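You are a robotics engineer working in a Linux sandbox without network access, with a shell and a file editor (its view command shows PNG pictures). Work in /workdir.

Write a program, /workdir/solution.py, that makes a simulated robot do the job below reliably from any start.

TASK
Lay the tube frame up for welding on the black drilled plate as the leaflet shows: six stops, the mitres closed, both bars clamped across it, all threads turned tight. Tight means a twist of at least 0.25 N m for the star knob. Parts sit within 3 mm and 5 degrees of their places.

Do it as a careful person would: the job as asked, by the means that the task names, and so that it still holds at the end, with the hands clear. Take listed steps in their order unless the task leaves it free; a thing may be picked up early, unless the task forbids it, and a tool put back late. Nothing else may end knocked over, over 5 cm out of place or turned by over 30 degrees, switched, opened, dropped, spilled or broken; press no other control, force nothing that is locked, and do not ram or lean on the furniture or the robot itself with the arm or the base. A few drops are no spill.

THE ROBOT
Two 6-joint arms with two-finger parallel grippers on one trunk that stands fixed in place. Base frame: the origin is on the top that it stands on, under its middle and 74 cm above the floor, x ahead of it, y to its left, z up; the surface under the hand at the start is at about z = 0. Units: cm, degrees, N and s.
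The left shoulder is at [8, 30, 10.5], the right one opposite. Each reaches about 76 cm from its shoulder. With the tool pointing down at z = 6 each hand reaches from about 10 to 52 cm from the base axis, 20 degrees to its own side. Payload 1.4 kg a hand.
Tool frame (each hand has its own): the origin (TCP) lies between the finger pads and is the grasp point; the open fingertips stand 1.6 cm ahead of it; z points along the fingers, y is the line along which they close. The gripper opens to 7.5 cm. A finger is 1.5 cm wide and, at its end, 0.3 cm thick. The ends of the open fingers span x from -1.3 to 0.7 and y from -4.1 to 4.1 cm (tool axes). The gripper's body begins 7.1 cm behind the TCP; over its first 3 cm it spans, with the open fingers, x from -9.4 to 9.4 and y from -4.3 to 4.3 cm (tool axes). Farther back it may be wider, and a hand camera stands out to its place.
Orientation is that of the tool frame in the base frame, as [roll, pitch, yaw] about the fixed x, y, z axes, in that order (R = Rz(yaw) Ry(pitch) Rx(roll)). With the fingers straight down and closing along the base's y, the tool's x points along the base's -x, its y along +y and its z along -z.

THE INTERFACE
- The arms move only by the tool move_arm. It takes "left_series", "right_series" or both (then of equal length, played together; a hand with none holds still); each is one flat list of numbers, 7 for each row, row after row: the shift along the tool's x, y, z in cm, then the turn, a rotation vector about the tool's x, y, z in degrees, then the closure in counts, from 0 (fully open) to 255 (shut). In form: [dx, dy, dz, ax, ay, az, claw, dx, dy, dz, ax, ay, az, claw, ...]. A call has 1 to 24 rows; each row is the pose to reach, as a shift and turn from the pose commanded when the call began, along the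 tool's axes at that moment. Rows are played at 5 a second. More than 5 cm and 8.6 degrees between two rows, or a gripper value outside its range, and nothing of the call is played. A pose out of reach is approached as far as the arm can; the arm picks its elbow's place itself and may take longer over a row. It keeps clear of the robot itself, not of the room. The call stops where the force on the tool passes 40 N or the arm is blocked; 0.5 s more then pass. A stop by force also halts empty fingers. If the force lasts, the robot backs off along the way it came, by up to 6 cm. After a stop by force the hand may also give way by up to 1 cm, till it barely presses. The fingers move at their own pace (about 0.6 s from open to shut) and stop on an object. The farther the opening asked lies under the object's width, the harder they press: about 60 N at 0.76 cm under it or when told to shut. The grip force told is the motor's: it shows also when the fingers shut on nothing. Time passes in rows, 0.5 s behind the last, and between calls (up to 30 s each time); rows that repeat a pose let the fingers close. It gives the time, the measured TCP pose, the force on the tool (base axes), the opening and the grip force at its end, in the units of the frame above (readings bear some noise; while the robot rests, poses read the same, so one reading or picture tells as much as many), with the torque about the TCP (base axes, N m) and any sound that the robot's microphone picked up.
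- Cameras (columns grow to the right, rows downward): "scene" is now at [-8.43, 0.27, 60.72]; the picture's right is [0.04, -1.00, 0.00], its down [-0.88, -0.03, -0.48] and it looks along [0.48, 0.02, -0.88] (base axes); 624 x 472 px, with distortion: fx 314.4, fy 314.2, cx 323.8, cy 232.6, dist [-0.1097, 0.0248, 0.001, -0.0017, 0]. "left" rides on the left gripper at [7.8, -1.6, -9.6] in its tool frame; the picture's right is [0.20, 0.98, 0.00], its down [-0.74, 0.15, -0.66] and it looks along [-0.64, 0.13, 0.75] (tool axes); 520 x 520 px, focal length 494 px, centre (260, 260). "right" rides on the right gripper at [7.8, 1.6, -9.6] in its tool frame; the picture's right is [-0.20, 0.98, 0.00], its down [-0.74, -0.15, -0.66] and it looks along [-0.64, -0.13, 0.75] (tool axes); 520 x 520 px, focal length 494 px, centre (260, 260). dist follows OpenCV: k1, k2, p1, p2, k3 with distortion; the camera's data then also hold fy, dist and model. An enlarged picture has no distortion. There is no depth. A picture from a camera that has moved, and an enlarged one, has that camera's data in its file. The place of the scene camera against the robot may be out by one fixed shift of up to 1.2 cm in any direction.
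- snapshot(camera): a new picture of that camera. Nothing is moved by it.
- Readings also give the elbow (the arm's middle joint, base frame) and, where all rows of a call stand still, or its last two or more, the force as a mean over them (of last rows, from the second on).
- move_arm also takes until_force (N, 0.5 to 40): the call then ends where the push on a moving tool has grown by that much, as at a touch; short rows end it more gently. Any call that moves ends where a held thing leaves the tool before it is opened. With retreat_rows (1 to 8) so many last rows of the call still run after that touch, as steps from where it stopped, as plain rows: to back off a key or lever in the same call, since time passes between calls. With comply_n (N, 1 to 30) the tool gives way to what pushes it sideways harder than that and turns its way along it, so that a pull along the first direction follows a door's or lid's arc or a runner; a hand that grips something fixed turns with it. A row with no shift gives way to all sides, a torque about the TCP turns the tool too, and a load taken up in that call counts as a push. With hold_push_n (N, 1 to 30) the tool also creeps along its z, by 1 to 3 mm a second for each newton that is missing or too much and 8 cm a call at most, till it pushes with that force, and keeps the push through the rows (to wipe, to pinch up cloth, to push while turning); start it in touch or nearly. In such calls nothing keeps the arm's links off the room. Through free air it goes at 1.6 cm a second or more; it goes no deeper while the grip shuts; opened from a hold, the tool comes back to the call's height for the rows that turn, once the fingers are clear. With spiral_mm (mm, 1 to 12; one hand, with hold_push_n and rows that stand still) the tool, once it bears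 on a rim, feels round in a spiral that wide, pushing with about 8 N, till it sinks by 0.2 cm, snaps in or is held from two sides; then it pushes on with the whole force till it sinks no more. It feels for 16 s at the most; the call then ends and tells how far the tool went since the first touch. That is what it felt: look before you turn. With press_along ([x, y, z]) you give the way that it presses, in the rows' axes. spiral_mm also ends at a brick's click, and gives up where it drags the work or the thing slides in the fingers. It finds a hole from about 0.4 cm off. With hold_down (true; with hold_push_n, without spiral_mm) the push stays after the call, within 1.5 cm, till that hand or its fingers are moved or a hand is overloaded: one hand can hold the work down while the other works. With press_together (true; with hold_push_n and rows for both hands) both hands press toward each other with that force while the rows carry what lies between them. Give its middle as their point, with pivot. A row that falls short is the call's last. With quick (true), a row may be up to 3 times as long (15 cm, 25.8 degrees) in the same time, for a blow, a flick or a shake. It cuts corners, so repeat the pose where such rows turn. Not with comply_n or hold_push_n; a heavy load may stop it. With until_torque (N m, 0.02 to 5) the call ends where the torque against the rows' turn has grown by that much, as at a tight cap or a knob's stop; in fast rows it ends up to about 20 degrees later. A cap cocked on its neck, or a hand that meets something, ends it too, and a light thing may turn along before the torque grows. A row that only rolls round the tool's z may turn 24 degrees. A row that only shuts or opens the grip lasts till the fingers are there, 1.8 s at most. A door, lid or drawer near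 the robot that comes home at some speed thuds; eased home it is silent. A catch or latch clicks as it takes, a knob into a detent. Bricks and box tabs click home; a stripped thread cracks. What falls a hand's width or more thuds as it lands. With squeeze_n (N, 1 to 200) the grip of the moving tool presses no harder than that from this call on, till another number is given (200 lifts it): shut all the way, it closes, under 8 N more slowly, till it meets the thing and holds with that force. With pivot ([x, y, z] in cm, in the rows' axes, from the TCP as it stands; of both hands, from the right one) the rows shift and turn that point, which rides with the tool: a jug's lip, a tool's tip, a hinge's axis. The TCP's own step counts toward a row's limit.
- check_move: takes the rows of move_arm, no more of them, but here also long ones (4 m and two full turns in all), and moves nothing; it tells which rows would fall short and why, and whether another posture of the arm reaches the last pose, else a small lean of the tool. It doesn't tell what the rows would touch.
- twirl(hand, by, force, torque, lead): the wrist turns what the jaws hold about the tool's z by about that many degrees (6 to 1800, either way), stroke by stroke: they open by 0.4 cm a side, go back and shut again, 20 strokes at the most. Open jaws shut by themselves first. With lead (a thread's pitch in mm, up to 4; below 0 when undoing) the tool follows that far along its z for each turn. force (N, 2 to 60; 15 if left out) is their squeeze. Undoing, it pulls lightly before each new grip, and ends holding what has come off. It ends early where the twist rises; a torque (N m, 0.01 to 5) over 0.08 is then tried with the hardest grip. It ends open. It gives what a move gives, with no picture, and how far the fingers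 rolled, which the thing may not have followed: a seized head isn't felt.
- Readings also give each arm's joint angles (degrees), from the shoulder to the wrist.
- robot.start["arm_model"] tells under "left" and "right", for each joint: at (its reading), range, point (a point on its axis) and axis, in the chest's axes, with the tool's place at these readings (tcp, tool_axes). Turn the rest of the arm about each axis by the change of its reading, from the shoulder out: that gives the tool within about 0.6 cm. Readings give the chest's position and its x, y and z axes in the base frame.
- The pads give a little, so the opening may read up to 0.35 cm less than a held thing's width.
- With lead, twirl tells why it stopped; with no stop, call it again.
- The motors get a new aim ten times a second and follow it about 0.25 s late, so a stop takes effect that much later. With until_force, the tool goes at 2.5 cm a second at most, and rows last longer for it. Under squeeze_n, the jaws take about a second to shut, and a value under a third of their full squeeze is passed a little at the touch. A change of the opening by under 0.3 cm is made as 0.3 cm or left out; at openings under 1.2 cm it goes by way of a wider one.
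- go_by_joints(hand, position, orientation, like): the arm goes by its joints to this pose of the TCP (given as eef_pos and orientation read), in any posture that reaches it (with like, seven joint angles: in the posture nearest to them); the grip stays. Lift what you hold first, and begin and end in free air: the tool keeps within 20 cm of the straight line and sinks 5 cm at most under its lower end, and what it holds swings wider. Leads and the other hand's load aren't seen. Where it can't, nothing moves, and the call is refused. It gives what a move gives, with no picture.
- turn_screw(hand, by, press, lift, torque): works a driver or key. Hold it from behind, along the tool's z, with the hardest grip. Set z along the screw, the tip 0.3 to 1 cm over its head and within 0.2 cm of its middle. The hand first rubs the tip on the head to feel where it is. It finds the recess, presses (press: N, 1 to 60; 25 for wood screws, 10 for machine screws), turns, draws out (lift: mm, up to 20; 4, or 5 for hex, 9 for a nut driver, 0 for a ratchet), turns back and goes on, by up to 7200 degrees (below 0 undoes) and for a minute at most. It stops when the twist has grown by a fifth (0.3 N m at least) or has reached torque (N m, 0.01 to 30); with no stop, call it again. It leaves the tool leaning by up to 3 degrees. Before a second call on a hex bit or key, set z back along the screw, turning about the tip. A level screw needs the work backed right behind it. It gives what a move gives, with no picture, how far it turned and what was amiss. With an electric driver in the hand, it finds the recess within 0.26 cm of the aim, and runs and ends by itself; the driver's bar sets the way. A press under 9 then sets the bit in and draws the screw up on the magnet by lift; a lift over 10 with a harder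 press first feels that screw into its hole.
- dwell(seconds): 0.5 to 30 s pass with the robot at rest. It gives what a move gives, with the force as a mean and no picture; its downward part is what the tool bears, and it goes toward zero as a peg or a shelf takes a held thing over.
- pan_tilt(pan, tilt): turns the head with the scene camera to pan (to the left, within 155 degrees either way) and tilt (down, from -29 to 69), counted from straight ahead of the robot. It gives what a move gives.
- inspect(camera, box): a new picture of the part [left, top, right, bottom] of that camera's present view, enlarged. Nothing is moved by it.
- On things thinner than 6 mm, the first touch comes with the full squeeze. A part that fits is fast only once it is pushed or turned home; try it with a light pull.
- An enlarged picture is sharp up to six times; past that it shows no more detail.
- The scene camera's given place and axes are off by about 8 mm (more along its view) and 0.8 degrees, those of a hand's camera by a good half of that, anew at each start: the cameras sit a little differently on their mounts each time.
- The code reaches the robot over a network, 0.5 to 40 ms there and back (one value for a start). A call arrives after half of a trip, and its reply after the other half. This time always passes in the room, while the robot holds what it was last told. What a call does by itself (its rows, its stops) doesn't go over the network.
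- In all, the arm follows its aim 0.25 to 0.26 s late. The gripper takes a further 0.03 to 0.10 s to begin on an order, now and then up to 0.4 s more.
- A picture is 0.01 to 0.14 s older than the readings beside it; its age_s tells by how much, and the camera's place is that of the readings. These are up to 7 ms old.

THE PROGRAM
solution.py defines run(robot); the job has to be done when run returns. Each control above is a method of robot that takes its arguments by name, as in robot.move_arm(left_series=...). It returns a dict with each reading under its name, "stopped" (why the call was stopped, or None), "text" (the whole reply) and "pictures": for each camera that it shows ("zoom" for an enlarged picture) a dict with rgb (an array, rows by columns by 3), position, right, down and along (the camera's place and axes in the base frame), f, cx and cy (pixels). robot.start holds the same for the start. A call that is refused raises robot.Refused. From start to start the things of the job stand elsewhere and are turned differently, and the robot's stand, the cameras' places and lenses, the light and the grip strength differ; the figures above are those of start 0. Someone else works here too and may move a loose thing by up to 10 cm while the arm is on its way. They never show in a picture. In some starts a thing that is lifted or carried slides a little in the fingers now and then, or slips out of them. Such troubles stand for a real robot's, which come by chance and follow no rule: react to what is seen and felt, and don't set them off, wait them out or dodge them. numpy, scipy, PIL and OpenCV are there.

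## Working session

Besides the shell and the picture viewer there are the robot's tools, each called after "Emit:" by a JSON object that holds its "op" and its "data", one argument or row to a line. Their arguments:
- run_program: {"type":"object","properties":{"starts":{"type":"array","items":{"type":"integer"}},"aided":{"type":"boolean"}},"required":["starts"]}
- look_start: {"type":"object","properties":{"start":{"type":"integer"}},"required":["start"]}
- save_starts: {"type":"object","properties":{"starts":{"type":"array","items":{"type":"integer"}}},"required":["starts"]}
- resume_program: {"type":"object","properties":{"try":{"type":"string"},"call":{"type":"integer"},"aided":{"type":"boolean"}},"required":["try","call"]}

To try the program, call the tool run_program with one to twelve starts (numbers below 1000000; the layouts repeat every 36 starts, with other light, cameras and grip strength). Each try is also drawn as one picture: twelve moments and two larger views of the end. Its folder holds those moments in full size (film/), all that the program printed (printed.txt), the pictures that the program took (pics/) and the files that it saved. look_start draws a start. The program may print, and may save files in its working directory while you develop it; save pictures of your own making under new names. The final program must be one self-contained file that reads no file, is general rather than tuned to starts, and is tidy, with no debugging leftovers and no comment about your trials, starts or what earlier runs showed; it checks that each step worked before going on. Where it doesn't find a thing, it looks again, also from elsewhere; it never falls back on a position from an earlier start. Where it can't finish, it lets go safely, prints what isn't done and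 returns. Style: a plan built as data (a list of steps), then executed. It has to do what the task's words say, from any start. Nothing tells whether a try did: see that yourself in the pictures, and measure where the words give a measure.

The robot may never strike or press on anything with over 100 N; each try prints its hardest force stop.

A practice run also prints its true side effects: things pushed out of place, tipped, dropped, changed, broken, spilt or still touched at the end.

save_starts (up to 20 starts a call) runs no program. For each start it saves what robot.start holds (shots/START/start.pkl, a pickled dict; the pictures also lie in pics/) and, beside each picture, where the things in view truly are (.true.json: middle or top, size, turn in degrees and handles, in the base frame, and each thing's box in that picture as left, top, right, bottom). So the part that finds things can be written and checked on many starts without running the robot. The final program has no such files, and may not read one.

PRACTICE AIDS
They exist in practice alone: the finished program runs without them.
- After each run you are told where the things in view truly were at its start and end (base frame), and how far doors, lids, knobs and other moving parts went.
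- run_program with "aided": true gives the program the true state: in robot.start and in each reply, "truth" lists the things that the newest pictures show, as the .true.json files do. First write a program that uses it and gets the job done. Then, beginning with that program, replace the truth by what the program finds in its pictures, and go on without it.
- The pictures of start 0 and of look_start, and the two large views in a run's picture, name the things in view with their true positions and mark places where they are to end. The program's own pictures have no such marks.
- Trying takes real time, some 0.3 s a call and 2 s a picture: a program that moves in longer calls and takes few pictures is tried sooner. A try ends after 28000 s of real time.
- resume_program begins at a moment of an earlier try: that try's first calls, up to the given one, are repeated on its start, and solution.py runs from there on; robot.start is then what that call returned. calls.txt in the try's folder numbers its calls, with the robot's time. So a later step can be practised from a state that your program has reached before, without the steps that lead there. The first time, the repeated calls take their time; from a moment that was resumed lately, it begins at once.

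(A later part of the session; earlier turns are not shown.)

Emit:
{"op": "run_program", "data": {
  "starts": [11,12,13,15,16,17,18,19,3],
  "aided": true
}}

```text
start 11: the program ran to its end; ended at 42 s after 30 calls; force stops 0; side effects: none; picture: runs/029_start11/film.png
truly, at the start (base frame, cm): stop pin middle [18.0, -64.3, 2.7], turned -110.0 degrees; stop pin middle [11.3, -55.2, 2.7], turned 20.0 degrees; stop pin middle [43.7, -61.3, 2.7], turned -95.0 degrees; stop pin middle [6.9, -45.4, 2.7], turned 149.0 degrees; stop pin middle [20.6, -40.8, 2.7], turned -30.0 degrees; long mitred tube middle [23.5, -8.4, 1.3], turned -170.0 degrees; long mitred tube middle [45.6, 1.2, 1.3], turned 5.0 degrees; short mitred tube middle [22.8, 3.7, 1.3], turned -39.0 degrees; short mitred tube middle [40.6, 15.3, 1.3], turned 155.0 degrees; orange clamp bar middle [31.5, -65.3, 0.7], turned -71.0 degrees; orange clamp bar middle [21.4, -77.6, 0.7], turned 115.0 degrees; star knob middle [39.5, -51.9, 1.5], turned -34.0 degrees; star knob middle [55.6, -61.1, 1.5], turned -117.0 degrees
truly, at the end (base frame, cm): stop pin middle [18.0, -64.3, 2.7], turned -110.0 degrees; stop pin middle [11.3, -55.2, 2.7], turned 20.0 degrees; stop pin middle [43.7, -61.3, 2.7], turned -95.0 degrees; stop pin middle [40.6, -83.5, 2.7], turned -31.0 degrees; stop pin middle [6.9, -45.4, 2.7], turned 149.0 degrees; stop pin middle [20.6, -40.8, 2.7], turned -30.0 degrees; long mitred tube middle [23.5, -8.4, 1.3], turned -170.0 degrees; long mitred tube middle [45.6, 1.2, 1.3], turned 5.0 degrees; short mitred tube middle [22.8, 3.7, 1.3], turned -39.0 degrees; short mitred tube middle [40.6, 15.3, 1.3], turned 155.0 degrees; orange clamp bar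 middle [31.5, -65.3, 0.7], turned -71.0 degrees; orange clamp bar middle [21.4, -77.6, 0.7], turned 115.0 degrees; star knob middle [39.5, -51.9, 1.5], turned -34.0 degrees; star knob middle [55.6, -61.1, 1.5], turned -117.0 degrees
186s cpu 47 [('insp', 24, 49, 0), ('go_b', 2, 20, 0), ('move', 4, 21, 71)]

start 12: the program ran to its end; ended at 44 s after 30 calls; force stops 0; side effects: none; picture: runs/029_start12/film.png
truly, at the start (base frame, cm): stop pin middle [50.5, -58.3, 2.7], turned -119.0 degrees; stop pin middle [43.3, -50.8, 2.7], turned 139.0 degrees; stop pin middle [8.1, -47.9, 2.7], turned -23.0 degrees; stop pin middle [20.9, -70.0, 2.7], turned -69.0 degrees; stop pin middle [25.2, -47.9, 2.7], turned 80.0 degrees; long mitred tube middle [37.2, -6.1, 1.3], turned -7.0 degrees; long mitred tube middle [37.9, 0.2, 1.3], turned 1.0 degrees; short mitred tube middle [43.6, 8.2, 1.3], turned 21.0 degrees; short mitred tube middle [25.0, 18.5, 1.3], turned -63.0 degrees; orange clamp bar middle [31.5, -65.0, 0.7], turned -89.0 degrees; orange clamp bar middle [34.2, -70.5, 0.7], turned -85.0 degrees; star knob middle [49.1, -17.4, 1.5], turned -90.0 degrees; star knob middle [56.7, -61.3, 1.5], turned -110.0 degrees; yellow spatter cup middle [30.5, 67.5, 1.7], turned -82.0 degrees
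truly, at the end (base frame, cm): stop pin middle [50.5, -58.3, 2.7], turned -119.0 degrees; stop pin middle [43.3, -50.8, 2.7], turned 139.0 degrees; stop pin middle [15.4, -51.3, 2.7], turned 172.0 degrees; stop pin middle [8.1, -47.9, 2.7], turned -23.0 degrees; stop pin middle [20.9, -70.0, 2.7], turned -69.0 degrees; stop pin middle [25.2, -47.9, 2.7], turned 80.0 degrees; long mitred tube middle [37.2, -6.1, 1.3], turned -7.0 degrees; long mitred tube middle [37.9, 0.2, 1.3], turned 1.0 degrees; short mitred tube middle [43.6, 8.2, 1.3], turned 21.0 degrees; short mitred tube middle [25.0, 18.5, 1.3], turned -63.0 degrees; orange clamp bar middle [31.5, -65.0, 0.7], turned -89.0 degrees; orange clamp bar middle [34.2, -70.5, 0.7], turned -85.0 degrees; star knob middle [49.1, -17.4, 1.5], turned -90.0 degrees; star knob middle [56.7, -61.3, 1.5], turned -110.0 degrees
173s cpu 49 [('insp', 24, 45, 0), ('go_b', 2, 20, 0), ('move', 4, 18, 71)]

start 13: the program ran to its end; ended at 42 s after 29 calls; force stops 0; side effects: none; picture: runs/029_start13/film.png
truly, at the start (base frame, cm): stop pin middle [11.4, -58.3, 2.7], turned 88.0 degrees; stop pin middle [27.2, -48.7, 2.7], turned 173.0 degrees; stop pin middle [55.8, -55.9, 2.7], turned 77.0 degrees; stop pin middle [27.0, -66.9, 2.7], turned -70.0 degrees; stop pin middle [39.5, -68.2, 2.7], turned -26.0 degrees; long mitred tube middle [15.8, -20.5, 1.3], turned 78.0 degrees; long mitred tube middle [23.4, 2.6, 1.3], turned 9.0 degrees; short mitred tube middle [41.5, 23.4, 1.3], turned -160.0 degrees; short mitred tube middle [46.5, 13.6, 1.3], turned 10.0 degrees; orange clamp bar middle [13.4, -44.8, 0.7], turned -7.0 degrees; orange clamp bar middle [18.1, -83.1, 0.7], turned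 -158.0 degrees; star knob middle [49.7, -70.7, 1.5], turned 0.0 degrees; star knob middle [45.6, -50.7, 1.5], turned -39.0 degrees
truly, at the end (base frame, cm): stop pin middle [11.4, -58.3, 2.7], turned 88.0 degrees; stop pin middle [27.2, -48.7, 2.7], turned 173.0 degrees; stop pin middle [55.8, -55.9, 2.7], turned 77.0 degrees; stop pin middle [27.0, -66.9, 2.7], turned -70.0 degrees; stop pin middle [16.8, -58.5, 2.7], turned 26.0 degrees; stop pin middle [39.5, -68.2, 2.7], turned -26.0 degrees; long mitred tube middle [15.8, -20.5, 1.3], turned 78.0 degrees; long mitred tube middle [23.4, 2.6, 1.3], turned 9.0 degrees; short mitred tube middle [41.5, 23.4, 1.3], turned -160.0 degrees; short mitred tube middle [46.5, 13.6, 1.3], turned 10.0 degrees; orange clamp bar middle [13.4, -44.8, 0.7], turned -7.0 degrees; orange clamp bar middle [18.1, -83.1, 0.7], turned -158.0 degrees; star knob middle [49.7, -70.7, 1.5], turned 0.0 degrees; star knob middle [45.6, -50.7, 1.5], turned -39.0 degrees
196s cpu 53 [('insp', 24, 53, 0), ('go_b', 2, 21, 0), ('move', 3, 21, 68)]

start 15: the program ran to its end; ended at 48 s after 30 calls; force stops 0; side effects: none; picture: runs/029_start15/film.png
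truly, at the start (base frame, cm): stop pin middle [20.7, 3.7, 2.7], turned 44.0 degrees; stop pin middle [44.7, 2.3, 2.7], turned -158.0 degrees; stop pin middle [14.2, 9.1, 2.7], turned -140.0 degrees; stop pin middle [17.1, -13.8, 2.7], turned 94.0 degrees; stop pin middle [20.0, -2.1, 2.7], turned 131.0 degrees; stop pin middle [36.7, 0.6, 2.7], turned 64.0 degrees; long mitred tube middle [15.5, 45.1, 1.3], turned -1.0 degrees; long mitred tube middle [33.2, 50.9, 1.3], turned -4.0 degrees; short mitred tube middle [42.1, 66.1, 1.3], turned 103.0 degrees; short mitred tube middle [26.6, 66.5, 1.3], turned -144.0 degrees; orange clamp bar middle [26.0, -22.2, 0.7], turned -10.0 degrees; orange clamp bar middle [50.6, -21.0, 0.7], turned 87.0 degrees; star knob middle [44.3, -7.5, 1.5], turned 64.0 degrees; star knob middle [52.3, -14.9, 1.5], turned -30.0 degrees; frame leaflet middle [65.2, 15.4, 13.3], turned -87.0 degrees
truly, at the end (base frame, cm): stop pin middle [20.7, 3.7, 2.7], turned 44.0 degrees; stop pin middle [44.7, 2.3, 2.7], turned -158.0 degrees; stop pin middle [14.2, 9.1, 2.7], turned -140.0 degrees; stop pin middle [17.1, -13.8, 2.7], turned 94.0 degrees; stop pin middle [20.0, -2.1, 2.7], turned 131.0 degrees; stop pin middle [36.7, 0.6, 2.7], turned 64.0 degrees; long mitred tube middle [15.5, 45.1, 1.3], turned -1.0 degrees; long mitred tube middle [33.2, 50.9, 1.3], turned -4.0 degrees; short mitred tube middle [42.1, 66.1, 1.3], turned 103.0 degrees; short mitred tube middle [26.6, 66.5, 1.3], turned -144.0 degrees; orange clamp bar middle [26.0, -22.2, 0.7], turned -10.0 degrees; orange clamp bar middle [50.6, -21.0, 0.7], turned 87.0 degrees; star knob middle [44.3, -7.5, 1.5], turned 64.0 degrees; star knob middle [52.3, -14.9, 1.5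], turned -30.0 degrees
200s cpu 50 [('insp', 24, 53, 0), ('go_b', 2, 23, 0), ('move', 4, 24, 90)]

start 16: the program ran to its end; ended at 46 s after 30 calls; force stops 0; side effects: none; picture: runs/029_start16/film.png
truly, at the start (base frame, cm): stop pin middle [46.6, -48.2, 2.7], turned -77.0 degrees; stop pin middle [13.6, -33.0, 2.7], turned 53.0 degrees; stop pin middle [65.6, -37.4, 2.7], turned -11.0 degrees; stop pin middle [26.9, -28.0, 2.7], turned 165.0 degrees; stop pin middle [50.0, -24.5, 2.7], turned -173.0 degrees; stop pin middle [18.2, -6.2, 2.7], turned -172.0 degrees; long mitred tube middle [40.4, 16.1, 1.3], turned 2.0 degrees; long mitred tube middle [31.2, 21.0, 1.3], turned 1.0 degrees; short mitred tube middle [39.7, 26.9, 1.3], turned -5.0 degrees; short mitred tube middle [42.9, 38.1, 1.3], turned 138.0 degrees; orange clamp bar middle [17.5, -43.7, 0.7], turned 83.0 degrees; orange clamp bar middle [35.6, -61.5, 0.7], turned -169.0 degrees; star knob middle [15.4, -18.4, 1.5], turned 75.0 degrees; star knob middle [42.8, -30.7, 1.5], turned 92.0 degrees
truly, at the end (base frame, cm): stop pin middle [46.6, -48.2, 2.7], turned -77.0 degrees; stop pin middle [13.6, -33.0, 2.7], turned 53.0 degrees; stop pin middle [65.6, -37.4, 2.7], turned -11.0 degrees; stop pin middle [26.9, -28.0, 2.7], turned 165.0 degrees; stop pin middle [50.0, -24.5, 2.7], turned -173.0 degrees; stop pin middle [18.2, -6.2, 2.7], turned -172.0 degrees; long mitred tube middle [40.4, 16.1, 1.3], turned 2.0 degrees; long mitred tube middle [31.2, 21.0, 1.3], turned 1.0 degrees; short mitred tube middle [39.7, 26.9, 1.3], turned -5.0 degrees; short mitred tube middle [42.9, 38.1, 1.3], turned 138.0 degrees; orange clamp bar middle [17.5, -43.7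, 0.7], turned 83.0 degrees; orange clamp bar middle [35.6, -61.5, 0.7], turned -169.0 degrees; star knob middle [15.4, -18.4, 1.5], turned 75.0 degrees; star knob middle [42.8, -30.7, 1.5], turned 92.0 degrees
189s cpu 51 [('insp', 24, 46, 0), ('go_b', 2, 23, 0), ('move', 4, 22, 76)]

start 17: the program ran to its end; ended at 48 s after 30 calls; force stops 0; side effects: none; picture: runs/029_start17/film.png
truly, at the start (base frame, cm): stop pin middle [42.9, -38.1, 1.2], turned -84.0 degrees; stop pin middle [15.4, -8.7, 2.7], turned 60.0 degrees; stop pin middle [18.3, -21.5, 2.7], turned 23.0 degrees; stop pin middle [31.7, -38.7, 2.7], turned -106.0 degrees; stop pin middle [48.3, -34.8, 2.7], turned -155.0 degrees; stop pin middle [44.4, -45.4, 2.7], turned -119.0 degrees; long mitred tube middle [30.0, 3.9, 1.3], turned -171.0 degrees; long mitred tube middle [37.2, 11.9, 1.3], turned 3.0 degrees; short mitred tube middle [35.1, 18.8, 1.3], turned 5.0 degrees; short mitred tube middle [42.0, 30.5, 1.3], turned -4.0 degrees; orange clamp bar middle [5.4, -44.5, 0.7], turned -96.0 degrees; orange clamp bar middle [11.8, -60.9, 0.7], turned -152.0 degrees; star knob middle [25.6, -38.5, 1.5], turned -107.0 degrees; frame leaflet middle [64.3, -23.8, 13.3], turned -96.0 degrees
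truly, at the end (base frame, cm): stop pin middle [42.9, -38.1, 1.2], turned -84.0 degrees; stop pin middle [15.4, -8.7, 2.7], turned 60.0 degrees; stop pin middle [18.3, -21.5, 2.7], turned 23.0 degrees; stop pin middle [31.7, -38.7, 2.7], turned -106.0 degrees; stop pin middle [48.3, -34.8, 2.7], turned -155.0 degrees; stop pin middle [44.4, -45.4, 2.7], turned -119.0 degrees; long mitred tube middle [30.0, 3.9, 1.3], turned -171.0 degrees; long mitred tube middle [37.2, 11.9, 1.3], turned 3.0 degrees; short mitred tube middle [35.1, 18.8, 1.3], turned 5.0 degrees; short mitred tube middle [42.0, 30.5, 1.3], turned -4.0 degrees; orange clamp bar middle [5.4, -44.5, 0.7], turned -96.0 degrees; orange clamp bar middle [11.8, -60.9, 0.7], turned -152.0 degrees; star knob middle [25.6, -38.5, 1.5], turned -107.0 degrees; star knob middle [44.4, -58.0, 1.5], turned -7.0 degrees
221s cpu 51 [('insp', 24, 56, 0), ('go_b', 2, 28, 0), ('move', 4, 29, 90)]

start 18: the program ran to its end; ended at 47 s after 31 calls; force stops 0; side effects: none; picture: runs/029_start18/film.png
truly, at the start (base frame, cm): stop pin middle [12.1, -3.6, 2.7], turned -102.0 degrees; stop pin middle [21.0, -23.2, 2.7], turned 134.0 degrees; stop pin middle [31.8, -18.3, 2.7], turned -90.0 degrees; stop pin middle [15.8, -15.2, 1.2], turned 126.0 degrees; stop pin middle [51.6, -29.1, 2.7], turned 81.0 degrees; long mitred tube middle [34.5, 26.3, 1.3], turned 176.0 degrees; long mitred tube middle [36.0, 31.5, 1.3], turned 1.0 degrees; short mitred tube middle [27.6, 37.8, 1.3], turned -172.0 degrees; orange clamp bar middle [25.2, -37.4, 0.7], turned -80.0 degrees; orange clamp bar middle [44.7, -26.8, 0.7], turned 174.0 degrees; star knob middle [55.6, -37.1, 1.5], turned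 -4.0 degrees; frame leaflet middle [64.5, 10.2, 13.3], turned -90.0 degrees
truly, at the end (base frame, cm): stop pin middle [12.1, -3.6, 2.7], turned -102.0 degrees; stop pin middle [21.0, -23.2, 2.7], turned 134.0 degrees; stop pin middle [35.1, -53.3, 2.7], turned 66.0 degrees; stop pin middle [31.8, -18.3, 2.7], turned -90.0 degrees; stop pin middle [15.8, -15.2, 1.2], turned 126.0 degrees; stop pin middle [51.6, -29.1, 2.7], turned 81.0 degrees; long mitred tube middle [34.5, 26.3, 1.3], turned 176.0 degrees; long mitred tube middle [36.0, 31.5, 1.3], turned 1.0 degrees; short mitred tube middle [27.6, 37.8, 1.3], turned -172.0 degrees; short mitred tube middle [31.0, 49.1, 1.3], turned -153.0 degrees; orange clamp bar middle [25.2, -37.4, 0.7], turned -80.0 degrees; orange clamp bar middle [44.7, -26.8, 0.7], turned 174.0 degrees; star knob middle [27.5, -43.9, 1.5], turned 178.0 degrees; star knob middle [55.6, -37.1, 1.5], turned -4.0 degrees
207s cpu 48 [('insp', 24, 53, 0), ('go_b', 2, 25, 0), ('move', 5, 31, 91)]

start 19: the program ran to its end; ended at 43 s after 30 calls; force stops 0; side effects: none; picture: runs/029_start19/film.png
truly, at the start (base frame, cm): stop pin middle [58.6, -45.2, 2.7], turned 126.0 degrees; stop pin middle [14.1, -20.1, 2.7], turned 83.0 degrees; stop pin middle [16.4, -25.0, 2.7], turned 61.0 degrees; stop pin middle [63.6, -33.3, 2.7], turned 97.0 degrees; stop pin middle [15.3, -29.9, 2.7], turned -140.0 degrees; stop pin middle [55.2, -29.1, 2.7], turned 58.0 degrees; long mitred tube middle [11.5, -1.1, 1.3], turned -80.0 degrees; long mitred tube middle [37.0, 20.2, 1.3], turned -167.0 degrees; short mitred tube middle [37.0, 27.6, 1.3], turned 2.0 degrees; short mitred tube middle [46.3, 41.1, 1.3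], turned -172.0 degrees; orange clamp bar middle [39.4, -48.8, 0.7], turned -96.0 degrees; orange clamp bar middle [16.3, -45.4, 0.7], turned -157.0 degrees; star knob middle [52.9, -36.0, 1.5], turned 95.0 degrees; star knob middle [25.9, -61.7, 1.5], turned 115.0 degrees; frame leaflet middle [64.9, 1.6, 13.3], turned -91.0 degrees
truly, at the end (base frame, cm): stop pin middle [58.6, -45.2, 2.7], turned 126.0 degrees; stop pin middle [14.1, -20.1, 2.7], turned 83.0 degrees; stop pin middle [16.4, -25.0, 2.7], turned 61.0 degrees; stop pin middle [63.6, -33.3, 2.7], turned 97.0 degrees; stop pin middle [15.3, -29.9, 2.7], turned -140.0 degrees; stop pin middle [55.2, -29.1, 2.7], turned 58.0 degrees; long mitred tube middle [11.5, -1.1, 1.3], turned -80.0 degrees; long mitred tube middle [37.0, 20.2, 1.3], turned -167.0 degrees; short mitred tube middle [37.0, 27.6, 1.3], turned 2.0 degrees; short mitred tube middle [46.3, 41.1, 1.3], turned -172.0 degrees; orange clamp bar middle [39.4, -48.8, 0.7], turned -96.0 degrees; orange clamp bar middle [16.3, -45.4, 0.7], turned -157.0 degrees; star knob middle [52.9, -36.0, 1.5], turned 95.0 degrees; star knob middle [25.9, -61.7, 1.5], turned 115.0 degrees
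197s cpu 47 [('insp', 24, 54, 0), ('go_b', 2, 24, 0), ('move', 4, 26, 75)]

start 3: the program ran to its end; ended at 47 s after 30 calls; force stops 0; side effects: none; picture: runs/029_start3/film.png
truly, at the start (base frame, cm): stop pin middle [15.4, -18.9, 2.7], turned 11.0 degrees; stop pin middle [30.6, -48.3, 2.7], turned -16.0 degrees; stop pin middle [18.4, -9.8, 2.7], turned -12.0 degrees; stop pin middle [26.2, -28.6, 2.7], turned -148.0 degrees; stop pin middle [48.5, -41.1, 2.7], turned -135.0 degrees; stop pin middle [14.6, -32.6, 1.2], turned 92.0 degrees; long mitred tube middle [37.0, 14.5, 1.3], turned -3.0 degrees; long mitred tube middle [32.9, 19.8, 1.3], turned -3.0 degrees; short mitred tube middle [38.1, 27.2, 1.3], turned 6.0 degrees; short mitred tube middle [32.3, 37.2, 1.3], turned 162.0 degrees; orange clamp bar middle [42.6, -58.5, 0.7], turned 94.0 degrees; orange clamp bar middle [16.8, -47.1, 0.7], turned -143.0 degrees; star knob middle [28.0, -61.1, 1.5], turned -27.0 degrees; star knob middle [37.1, -46.8, 1.5], turned -131.0 degrees
truly, at the end (base frame, cm): stop pin middle [15.4, -18.9, 2.7], turned 11.0 degrees; stop pin middle [30.6, -48.3, 2.7], turned -16.0 degrees; stop pin middle [18.4, -9.8, 2.7], turned -12.0 degrees; stop pin middle [26.2, -28.6, 2.7], turned -148.0 degrees; stop pin middle [48.5, -41.1, 2.7], turned -135.0 degrees; stop pin middle [14.6, -32.6, 1.2], turned 92.0 degrees; long mitred tube middle [37.0, 14.5, 1.3], turned -3.0 degrees; long mitred tube middle [32.9, 19.8, 1.3], turned -3.0 degrees; short mitred tube middle [38.1, 27.2, 1.3], turned 6.0 degrees; short mitred tube middle [32.3, 37.2, 1.3], turned 162.0 degrees; orange clamp bar middle [42.6, -58.5, 0.7], turned 94.0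 degrees; orange clamp bar middle [16.8, -47.1, 0.7], turned -143.0 degrees; star knob middle [28.0, -61.1, 1.5], turned -27.0 degrees; star knob middle [37.1, -46.8, 1.5], turned -131.0 degrees
204s cpu 54 [('insp', 24, 49, 0), ('go_b', 2, 26, 0), ('move', 4, 25, 74)]
```

Emit:
{"op": "run_program", "data": {
  "starts": [20,21,22,23,24,25,26,27],
  "aided": true
}}

```text
start 20: the program ran to its end; ended at 50 s after 31 calls; force stops 0; side effects: none; picture: runs/030_start20/film.png
truly, at the start (base frame, cm): stop pin middle [12.7, -6.2, 2.7], turned 27.0 degrees; stop pin middle [19.2, -23.5, 2.7], turned -126.0 degrees; stop pin middle [31.7, -24.2, 2.7], turned -170.0 degrees; stop pin middle [14.1, -18.7, 2.7], turned -132.0 degrees; long mitred tube middle [37.1, 20.1, 1.3], turned -1.0 degrees; long mitred tube middle [28.4, 28.0, 1.3], turned 5.0 degrees; short mitred tube middle [23.5, 51.4, 1.3], turned -24.0 degrees; short mitred tube middle [31.4, 35.0, 1.3], turned -3.0 degrees; orange clamp bar middle [8.2, -43.3, 0.7], turned 73.0 degrees; orange clamp bar middle [41.8, -38.4, 0.7], turned -37.0 degrees; star knob middle [39.0, -26.2, 1.5], turned -56.0 degrees; star knob middle [19.4, -54.0, 1.5], turned 170.0 degrees; frame leaflet middle [55.7, -7.2, 13.3], turned -95.0 degrees
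truly, at the end (base frame, cm): stop pin middle [12.7, -6.2, 2.7], turned 27.0 degrees; stop pin middle [19.2, -23.5, 2.7], turned -126.0 degrees; stop pin middle [31.7, -24.2, 2.7], turned -170.0 degrees; stop pin middle [28.0, -44.2, 2.7], turned -37.0 degrees; stop pin middle [21.1, -45.0, 2.7], turned -145.0 degrees; stop pin middle [14.1, -18.7, 2.7], turned -132.0 degrees; long mitred tube middle [37.1, 20.1, 1.3], turned -1.0 degrees; long mitred tube middle [28.4, 28.0, 1.3], turned 5.0 degrees; short mitred tube middle [23.5, 51.4, 1.3], turned -24.0 degrees; short mitred tube middle [31.4, 35.0, 1.3], turned -3.0 degrees; orange clamp bar middle [8.2, -43.3, 0.7], turned 73.0 degrees; orange clamp bar middle [41.8, -38.4, 0.7], turned -37.0 degrees; star knob middle [39.0, -26.2, 1.5], turned -56.0 degrees; star knob middle [19.4, -54.0, 1.5], turned 170.0 degrees
172s cpu 52 [('insp', 24, 39, 0), ('go_b', 2, 23, 0), ('move', 5, 22, 92)]

start 21: the program ran to its end; ended at 45 s after 30 calls; force stops 0; side effects: none; picture: runs/030_start21/film.png
truly, at the start (base frame, cm): stop pin middle [14.4, -48.1, 2.7], turned -89.0 degrees; stop pin middle [23.5, -38.3, 2.7], turned -52.0 degrees; stop pin middle [17.3, -21.4, 2.7], turned 29.0 degrees; stop pin middle [50.7, -36.0, 2.7], turned 17.0 degrees; stop pin middle [44.3, -66.2, 2.7], turned 39.0 degrees; long mitred tube middle [47.4, 5.7, 1.3], turned 1.0 degrees; long mitred tube middle [27.6, 12.1, 1.3], turned 0.0 degrees; short mitred tube middle [38.2, 16.8, 1.3], turned -1.0 degrees; short mitred tube middle [40.5, 32.5, 1.3], turned 84.0 degrees; orange clamp bar middle [34.0, -53.7, 0.7], turned -82.0 degrees; orange clamp bar middle [15.2, -60.5, 0.7], turned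 94.0 degrees; star knob middle [51.4, -41.7, 1.5], turned 115.0 degrees; star knob middle [44.1, -47.4, 1.5], turned 172.0 degrees
truly, at the end (base frame, cm): stop pin middle [14.4, -48.1, 2.7], turned -89.0 degrees; stop pin middle [23.5, -38.3, 2.7], turned -52.0 degrees; stop pin middle [17.3, -21.4, 2.7], turned 29.0 degrees; stop pin middle [50.7, -36.0, 2.7], turned 17.0 degrees; stop pin middle [44.3, -66.2, 2.7], turned 39.0 degrees; stop pin middle [31.2, -67.5, 2.7], turned 136.0 degrees; long mitred tube middle [47.4, 5.7, 1.3], turned 1.0 degrees; long mitred tube middle [27.6, 12.1, 1.3], turned 0.0 degrees; short mitred tube middle [38.2, 16.8, 1.3], turned -1.0 degrees; short mitred tube middle [40.5, 32.5, 1.3], turned 84.0 degrees; orange clamp bar middle [34.0, -53.7, 0.7], turned -82.0 degrees; orange clamp bar middle [15.2, -60.5, 0.7], turned 94.0 degrees; star knob middle [51.4, -41.7, 1.5], turned 115.0 degrees; star knob middle [44.1, -47.4, 1.5], turned 172.0 degrees
191s cpu 49 [('insp', 24, 38, 0), ('go_b', 2, 17, 0), ('move', 4, 17, 73)]

start 22: the program ran to its end; ended at 41 s after 29 calls; force stops 0; side effects: none; picture: runs/030_start22/film.png
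truly, at the start (base frame, cm): stop pin middle [48.9, -27.6, 2.7], turned 15.0 degrees; stop pin middle [16.1, -31.9, 2.7], turned 1.0 degrees; stop pin middle [5.7, -59.7, 2.7], turned -60.0 degrees; stop pin middle [20.8, -66.2, 2.7], turned -70.0 degrees; stop pin middle [45.3, -74.1, 2.7], turned 0.0 degrees; stop pin middle [27.0, -48.6, 2.7], turned -91.0 degrees; long mitred tube middle [20.0, -7.1, 1.3], turned 14.0 degrees; long mitred tube middle [35.0, 2.0, 1.3], turned 6.0 degrees; short mitred tube middle [44.4, 10.0, 1.3], turned 178.0 degrees; short mitred tube middle [38.4, 23.8, 1.3], turned -4.0 degrees; orange clamp bar middle [13.5, -55.0, 0.7], turned 16.0 degrees; orange clamp bar middle [29.2, -71.2, 0.7], turned -89.0 degrees; star knob middle [43.7, -51.4, 1.5], turned -109.0 degrees
truly, at the end (base frame, cm): stop pin middle [48.9, -27.6, 2.7], turned 15.0 degrees; stop pin middle [16.1, -31.9, 2.7], turned 1.0 degrees; stop pin middle [5.7, -59.7, 2.7], turned -60.0 degrees; stop pin middle [20.8, -66.2, 2.7], turned -70.0 degrees; stop pin middle [45.3, -74.1, 2.7], turned 0.0 degrees; stop pin middle [27.0, -48.6, 2.7], turned -91.0 degrees; long mitred tube middle [20.0, -7.1, 1.3], turned 14.0 degrees; long mitred tube middle [35.0, 2.0, 1.3], turned 6.0 degrees; short mitred tube middle [44.4, 10.0, 1.3], turned 178.0 degrees; short mitred tube middle [38.4, 23.8, 1.3], turned -4.0 degrees; orange clamp bar middle [13.5, -55.0, 0.7], turned 16.0 degrees; orange clamp bar middle [29.2, -71.2, 0.7], turned -89.0 degrees; star knob middle [43.7, -51.4, 1.5], turned -109.0 degrees; star knob middle [26.4, -81.0, 1.5], turned 56.0 degrees
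168s cpu 45 [('insp', 24, 39, 0), ('go_b', 2, 17, 0), ('move', 3, 15, 69)]

start 23: the program ran to its end; ended at 52 s after 31 calls; force stops 0; side effects: none; picture: runs/030_start23/film.png
truly, at the start (base frame, cm): stop pin middle [35.4, -20.8, 2.7], turned 58.0 degrees; stop pin middle [13.2, -26.6, 2.7], turned -30.0 degrees; stop pin middle [11.3, 10.7, 2.7], turned -48.0 degrees; stop pin middle [44.9, -3.9, 2.7], turned 18.0 degrees; stop pin middle [29.6, -30.0, 2.7], turned 120.0 degrees; stop pin middle [18.7, -31.9, 2.7], turned -45.0 degrees; long mitred tube middle [27.3, 39.3, 1.3], turned 6.0 degrees; long mitred tube middle [19.5, 46.7, 1.3], turned -175.0 degrees; short mitred tube middle [27.9, 52.6, 1.3], turned -1.0 degrees; short mitred tube middle [28.6, 63.6, 1.3], turned -121.0 degrees; orange clamp bar middle [9.0, -17.6, 0.7], turned -102.0 degrees; orange clamp bar middle [56.0, -20.2, 0.7], turned -169.0 degrees; star knob middle [37.5, -6.9, 1.5], turned 84.0 degrees; star knob middle [43.5, -29.6, 1.5], turned -63.0 degrees; frame leaflet middle [53.5, 24.0, 13.3], turned -92.0 degrees
truly, at the end (base frame, cm): stop pin middle [35.4, -20.8, 2.7], turned 58.0 degrees; stop pin middle [13.2, -26.6, 2.7], turned -30.0 degrees; stop pin middle [11.3, 10.7, 2.7], turned -48.0 degrees; stop pin middle [44.9, -3.9, 2.7], turned 18.0 degrees; stop pin middle [29.6, -30.0, 2.7], turned 120.0 degrees; stop pin middle [18.7, -31.9, 2.7], turned -45.0 degrees; long mitred tube middle [27.3, 39.3, 1.3], turned 6.0 degrees; long mitred tube middle [19.5, 46.7, 1.3], turned -175.0 degrees; short mitred tube middle [27.9, 52.6, 1.3], turned -1.0 degrees; short mitred tube middle [28.6, 63.6, 1.3], turned -121.0 degrees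; orange clamp bar middle [9.0, -17.6, 0.7], turned -102.0 degrees; orange clamp bar middle [56.0, -20.2, 0.7], turned -169.0 degrees; star knob middle [37.5, -6.9, 1.5], turned 84.0 degrees; star knob middle [43.5, -29.6, 1.5], turned -63.0 degrees
192s cpu 54 [('insp', 24, 36, 0), ('go_b', 2, 20, 0), ('move', 5, 21, 92)]

start 24: the program ran to its end; ended at 49 s after 31 calls; force stops 0; side effects: none; picture: runs/030_start24/film.png
truly, at the start (base frame, cm): stop pin middle [56.6, -7.6, 2.7], turned -109.0 degrees; stop pin middle [35.6, -15.3, 2.7], turned 133.0 degrees; stop pin middle [18.3, 4.2, 2.7], turned -105.0 degrees; stop pin middle [24.7, 2.1, 2.7], turned 81.0 degrees; stop pin middle [16.4, 13.7, 2.7], turned 105.0 degrees; stop pin middle [14.1, -8.6, 1.2], turned -103.0 degrees; long mitred tube middle [24.3, 44.2, 1.3], turned 4.0 degrees; long mitred tube middle [18.1, 51.3, 1.3], turned 3.0 degrees; short mitred tube middle [40.9, 59.5, 1.3], turned -19.0 degrees; short mitred tube middle [15.2, 68.4, 1.3], turned 1.0 degrees; orange clamp bar middle [30.7, -25.7, 0.7], turned -98.0 degrees; orange clamp bar middle [62.8, -17.8, 0.7], turned 98.0 degrees; star knob middle [43.0, -2.6, 1.5], turned 80.0 degrees; star knob middle [49.3, 18.2, 1.5], turned -70.0 degrees; frame leaflet middle [65.0, 20.5, 13.3], turned -85.0 degrees
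truly, at the end (base frame, cm): stop pin middle [56.6, -7.6, 2.7], turned -109.0 degrees; stop pin middle [35.6, -15.3, 2.7], turned 133.0 degrees; stop pin middle [18.3, 4.2, 2.7], turned -105.0 degrees; stop pin middle [24.7, 2.1, 2.7], turned 81.0 degrees; stop pin middle [16.4, 13.7, 2.7], turned 105.0 degrees; stop pin middle [14.1, -8.6, 1.2], turned -103.0 degrees; long mitred tube middle [24.3, 44.2, 1.3], turned 4.0 degrees; long mitred tube middle [18.1, 51.3, 1.3], turned 3.0 degrees; short mitred tube middle [40.9, 59.5, 1.3], turned -19.0 degrees; short mitred tube middle [15.2, 68.4, 1.3], turned 1.0 degrees; orange clamp bar middle [30.7, -25.7, 0.7], turned -98.0 degrees; orange clamp bar middle [62.8, -17.8, 0.7], turned 98.0 degrees; star knob middle [43.0, -2.6, 1.5], turned 80.0 degrees; star knob middle [49.3, 18.2, 1.5], turned -70.0 degrees
195s cpu 50 [('insp', 24, 39, 0), ('go_b', 2, 17, 0), ('move', 5, 21, 90)]

start 25: the program ran to its end; ended at 43 s after 30 calls; force stops 0; side effects: none; picture: runs/030_start25/film.png
truly, at the start (base frame, cm): stop pin middle [49.0, -49.1, 2.7], turned -74.0 degrees; stop pin middle [20.6, -39.0, 2.7], turned 56.0 degrees; stop pin middle [13.7, -31.5, 2.7], turned 136.0 degrees; stop pin middle [18.1, -54.2, 2.7], turned -165.0 degrees; stop pin middle [16.2, -23.6, 2.7], turned -120.0 degrees; stop pin middle [51.8, -74.4, 2.7], turned -8.0 degrees; long mitred tube middle [25.1, -8.0, 1.3], turned 18.0 degrees; long mitred tube middle [31.3, 2.4, 1.3], turned -6.0 degrees; short mitred tube middle [20.0, 10.6, 1.3], turned -1.0 degrees; short mitred tube middle [25.3, 22.7, 1.3], turned 68.0 degrees; orange clamp bar middle [34.0, -67.6, 0.7], turned -90.0 degrees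; orange clamp bar middle [32.0, -72.9, 0.7], turned -98.0 degrees; star knob middle [20.8, -80.1, 1.5], turned -145.0 degrees; star knob middle [42.2, -58.3, 1.5], turned 14.0 degrees
truly, at the end (base frame, cm): stop pin middle [49.0, -49.1, 2.7], turned -74.0 degrees; stop pin middle [20.6, -39.0, 2.7], turned 56.0 degrees; stop pin middle [13.7, -31.5, 2.7], turned 136.0 degrees; stop pin middle [18.1, -54.2, 2.7], turned -165.0 degrees; stop pin middle [16.2, -23.6, 2.7], turned -120.0 degrees; stop pin middle [51.8, -74.4, 2.7], turned -8.0 degrees; long mitred tube middle [25.1, -8.0, 1.3], turned 18.0 degrees; long mitred tube middle [31.3, 2.4, 1.3], turned -6.0 degrees; short mitred tube middle [20.0, 10.6, 1.3], turned -1.0 degrees; short mitred tube middle [25.3, 22.7, 1.3], turned 68.0 degrees; orange clamp bar middle [34.0, -67.6, 0.7], turned -90.0 degrees; orange clamp bar middle [32.0, -72.9, 0.7], turned -98.0 degrees; star knob middle [20.8, -80.1, 1.5], turned -145.0 degrees; star knob middle [42.2, -58.3, 1.5], turned 14.0 degrees
188s cpu 50 [('insp', 24, 39, 0), ('go_b', 2, 18, 0), ('move', 4, 17, 71)]

start 26: the program ran to its end; ended at 52 s after 31 calls; force stops 0; side effects: none; picture: runs/030_start26/film.png
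truly, at the start (base frame, cm): stop pin middle [42.2, -11.4, 2.7], turned -137.0 degrees; stop pin middle [49.9, -8.6, 2.7], turned -37.0 degrees; stop pin middle [13.2, -23.8, 2.7], turned 149.0 degrees; stop pin middle [15.1, -15.5, 2.7], turned -167.0 degrees; stop pin middle [56.4, -30.5, 2.7], turned -90.0 degrees; stop pin middle [17.0, -1.0, 2.7], turned -20.0 degrees; long mitred tube middle [31.5, 33.6, 1.3], turned 0.0 degrees; long mitred tube middle [41.7, 42.2, 1.3], turned -4.0 degrees; short mitred tube middle [36.4, 62.2, 1.3], turned -4.0 degrees; orange clamp bar middle [36.6, -25.2, 0.7], turned -94.0 degrees; orange clamp bar middle [23.2, -36.5, 0.7], turned -79.0 degrees; star knob middle [45.6, -33.2, 1.5], turned -164.0 degrees; star knob middle [37.5, -31.5, 1.5], turned 81.0 degrees; frame leaflet middle [63.9, 11.2, 13.3], turned -87.0 degrees
truly, at the end (base frame, cm): stop pin middle [42.2, -11.4, 2.7], turned -137.0 degrees; stop pin middle [49.9, -8.6, 2.7], turned -37.0 degrees; stop pin middle [13.2, -23.8, 2.7], turned 149.0 degrees; stop pin middle [15.1, -15.5, 2.7], turned -167.0 degrees; stop pin middle [56.4, -30.5, 2.7], turned -90.0 degrees; stop pin middle [17.0, -1.0, 2.7], turned -20.0 degrees; long mitred tube middle [31.5, 33.6, 1.3], turned 0.0 degrees; long mitred tube middle [41.7, 42.2, 1.3], turned -4.0 degrees; short mitred tube middle [28.6, 49.7, 1.3], turned 14.0 degrees; short mitred tube middle [36.4, 62.2, 1.3], turned -4.0 degrees; orange clamp bar middle [36.6, -25.2, 0.7], turned -94.0 degrees; orange clamp bar middle [23.2, -36.5, 0.7], turned -79.0 degrees; star knob middle [45.6, -33.2, 1.5], turned -164.0 degrees; star knob middle [37.5, -31.5, 1.5], turned 81.0 degrees
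214s cpu 60 [('insp', 24, 39, 0), ('go_b', 2, 23, 0), ('move', 5, 21, 91)]

start 27: the program ran to its end; ended at 45 s after 30 calls; force stops 0; side effects: none; picture: runs/030_start27/film.png
truly, at the start (base frame, cm): stop pin middle [35.8, -59.1, 2.7], turned 16.0 degrees; stop pin middle [20.3, -34.5, 2.7], turned -73.0 degrees; stop pin middle [44.5, -47.7, 2.7], turned -34.0 degrees; stop pin middle [32.3, -65.7, 2.7], turned -133.0 degrees; stop pin middle [57.3, -48.0, 2.7], turned 3.0 degrees; stop pin middle [17.6, -44.0, 2.7], turned -124.0 degrees; long mitred tube middle [28.9, 3.4, 1.3], turned 16.0 degrees; long mitred tube middle [35.6, 11.5, 1.3], turned -1.0 degrees; short mitred tube middle [42.0, 18.5, 1.3], turned -1.0 degrees; short mitred tube middle [29.3, 27.9, 1.3], turned 32.0 degrees; orange clamp bar middle [32.1, -53.5, 0.7], turned -90.0 degrees; orange clamp bar middle [17.2, -64.2, 0.7], turned 69.0 degrees; star knob middle [48.2, -60.4, 1.5], turned -33.0 degrees; star knob middle [13.2, -52.1, 1.5], turned 36.0 degrees
truly, at the end (base frame, cm): stop pin middle [35.8, -59.1, 2.7], turned 16.0 degrees; stop pin middle [20.3, -34.5, 2.7], turned -73.0 degrees; stop pin middle [44.5, -47.7, 2.7], turned -34.0 degrees; stop pin middle [32.3, -65.7, 2.7], turned -133.0 degrees; stop pin middle [57.3, -48.0, 2.7], turned 3.0 degrees; stop pin middle [17.6, -44.0, 2.7], turned -124.0 degrees; long mitred tube middle [28.9, 3.4, 1.3], turned 16.0 degrees; long mitred tube middle [35.6, 11.5, 1.3], turned -1.0 degrees; short mitred tube middle [42.0, 18.5, 1.3], turned -1.0 degrees; short mitred tube middle [29.3, 27.9, 1.3], turned 32.0 degrees; orange clamp bar middle [32.1, -53.5, 0.7], turned -90.0 degrees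; orange clamp bar middle [17.2, -64.2, 0.7], turned 69.0 degrees; star knob middle [48.2, -60.4, 1.5], turned -33.0 degrees; star knob middle [13.2, -52.1, 1.5], turned 36.0 degrees
178s cpu 47 [('insp', 24, 37, 0), ('go_b', 2, 17, 0), ('move', 4, 17, 72)]
```

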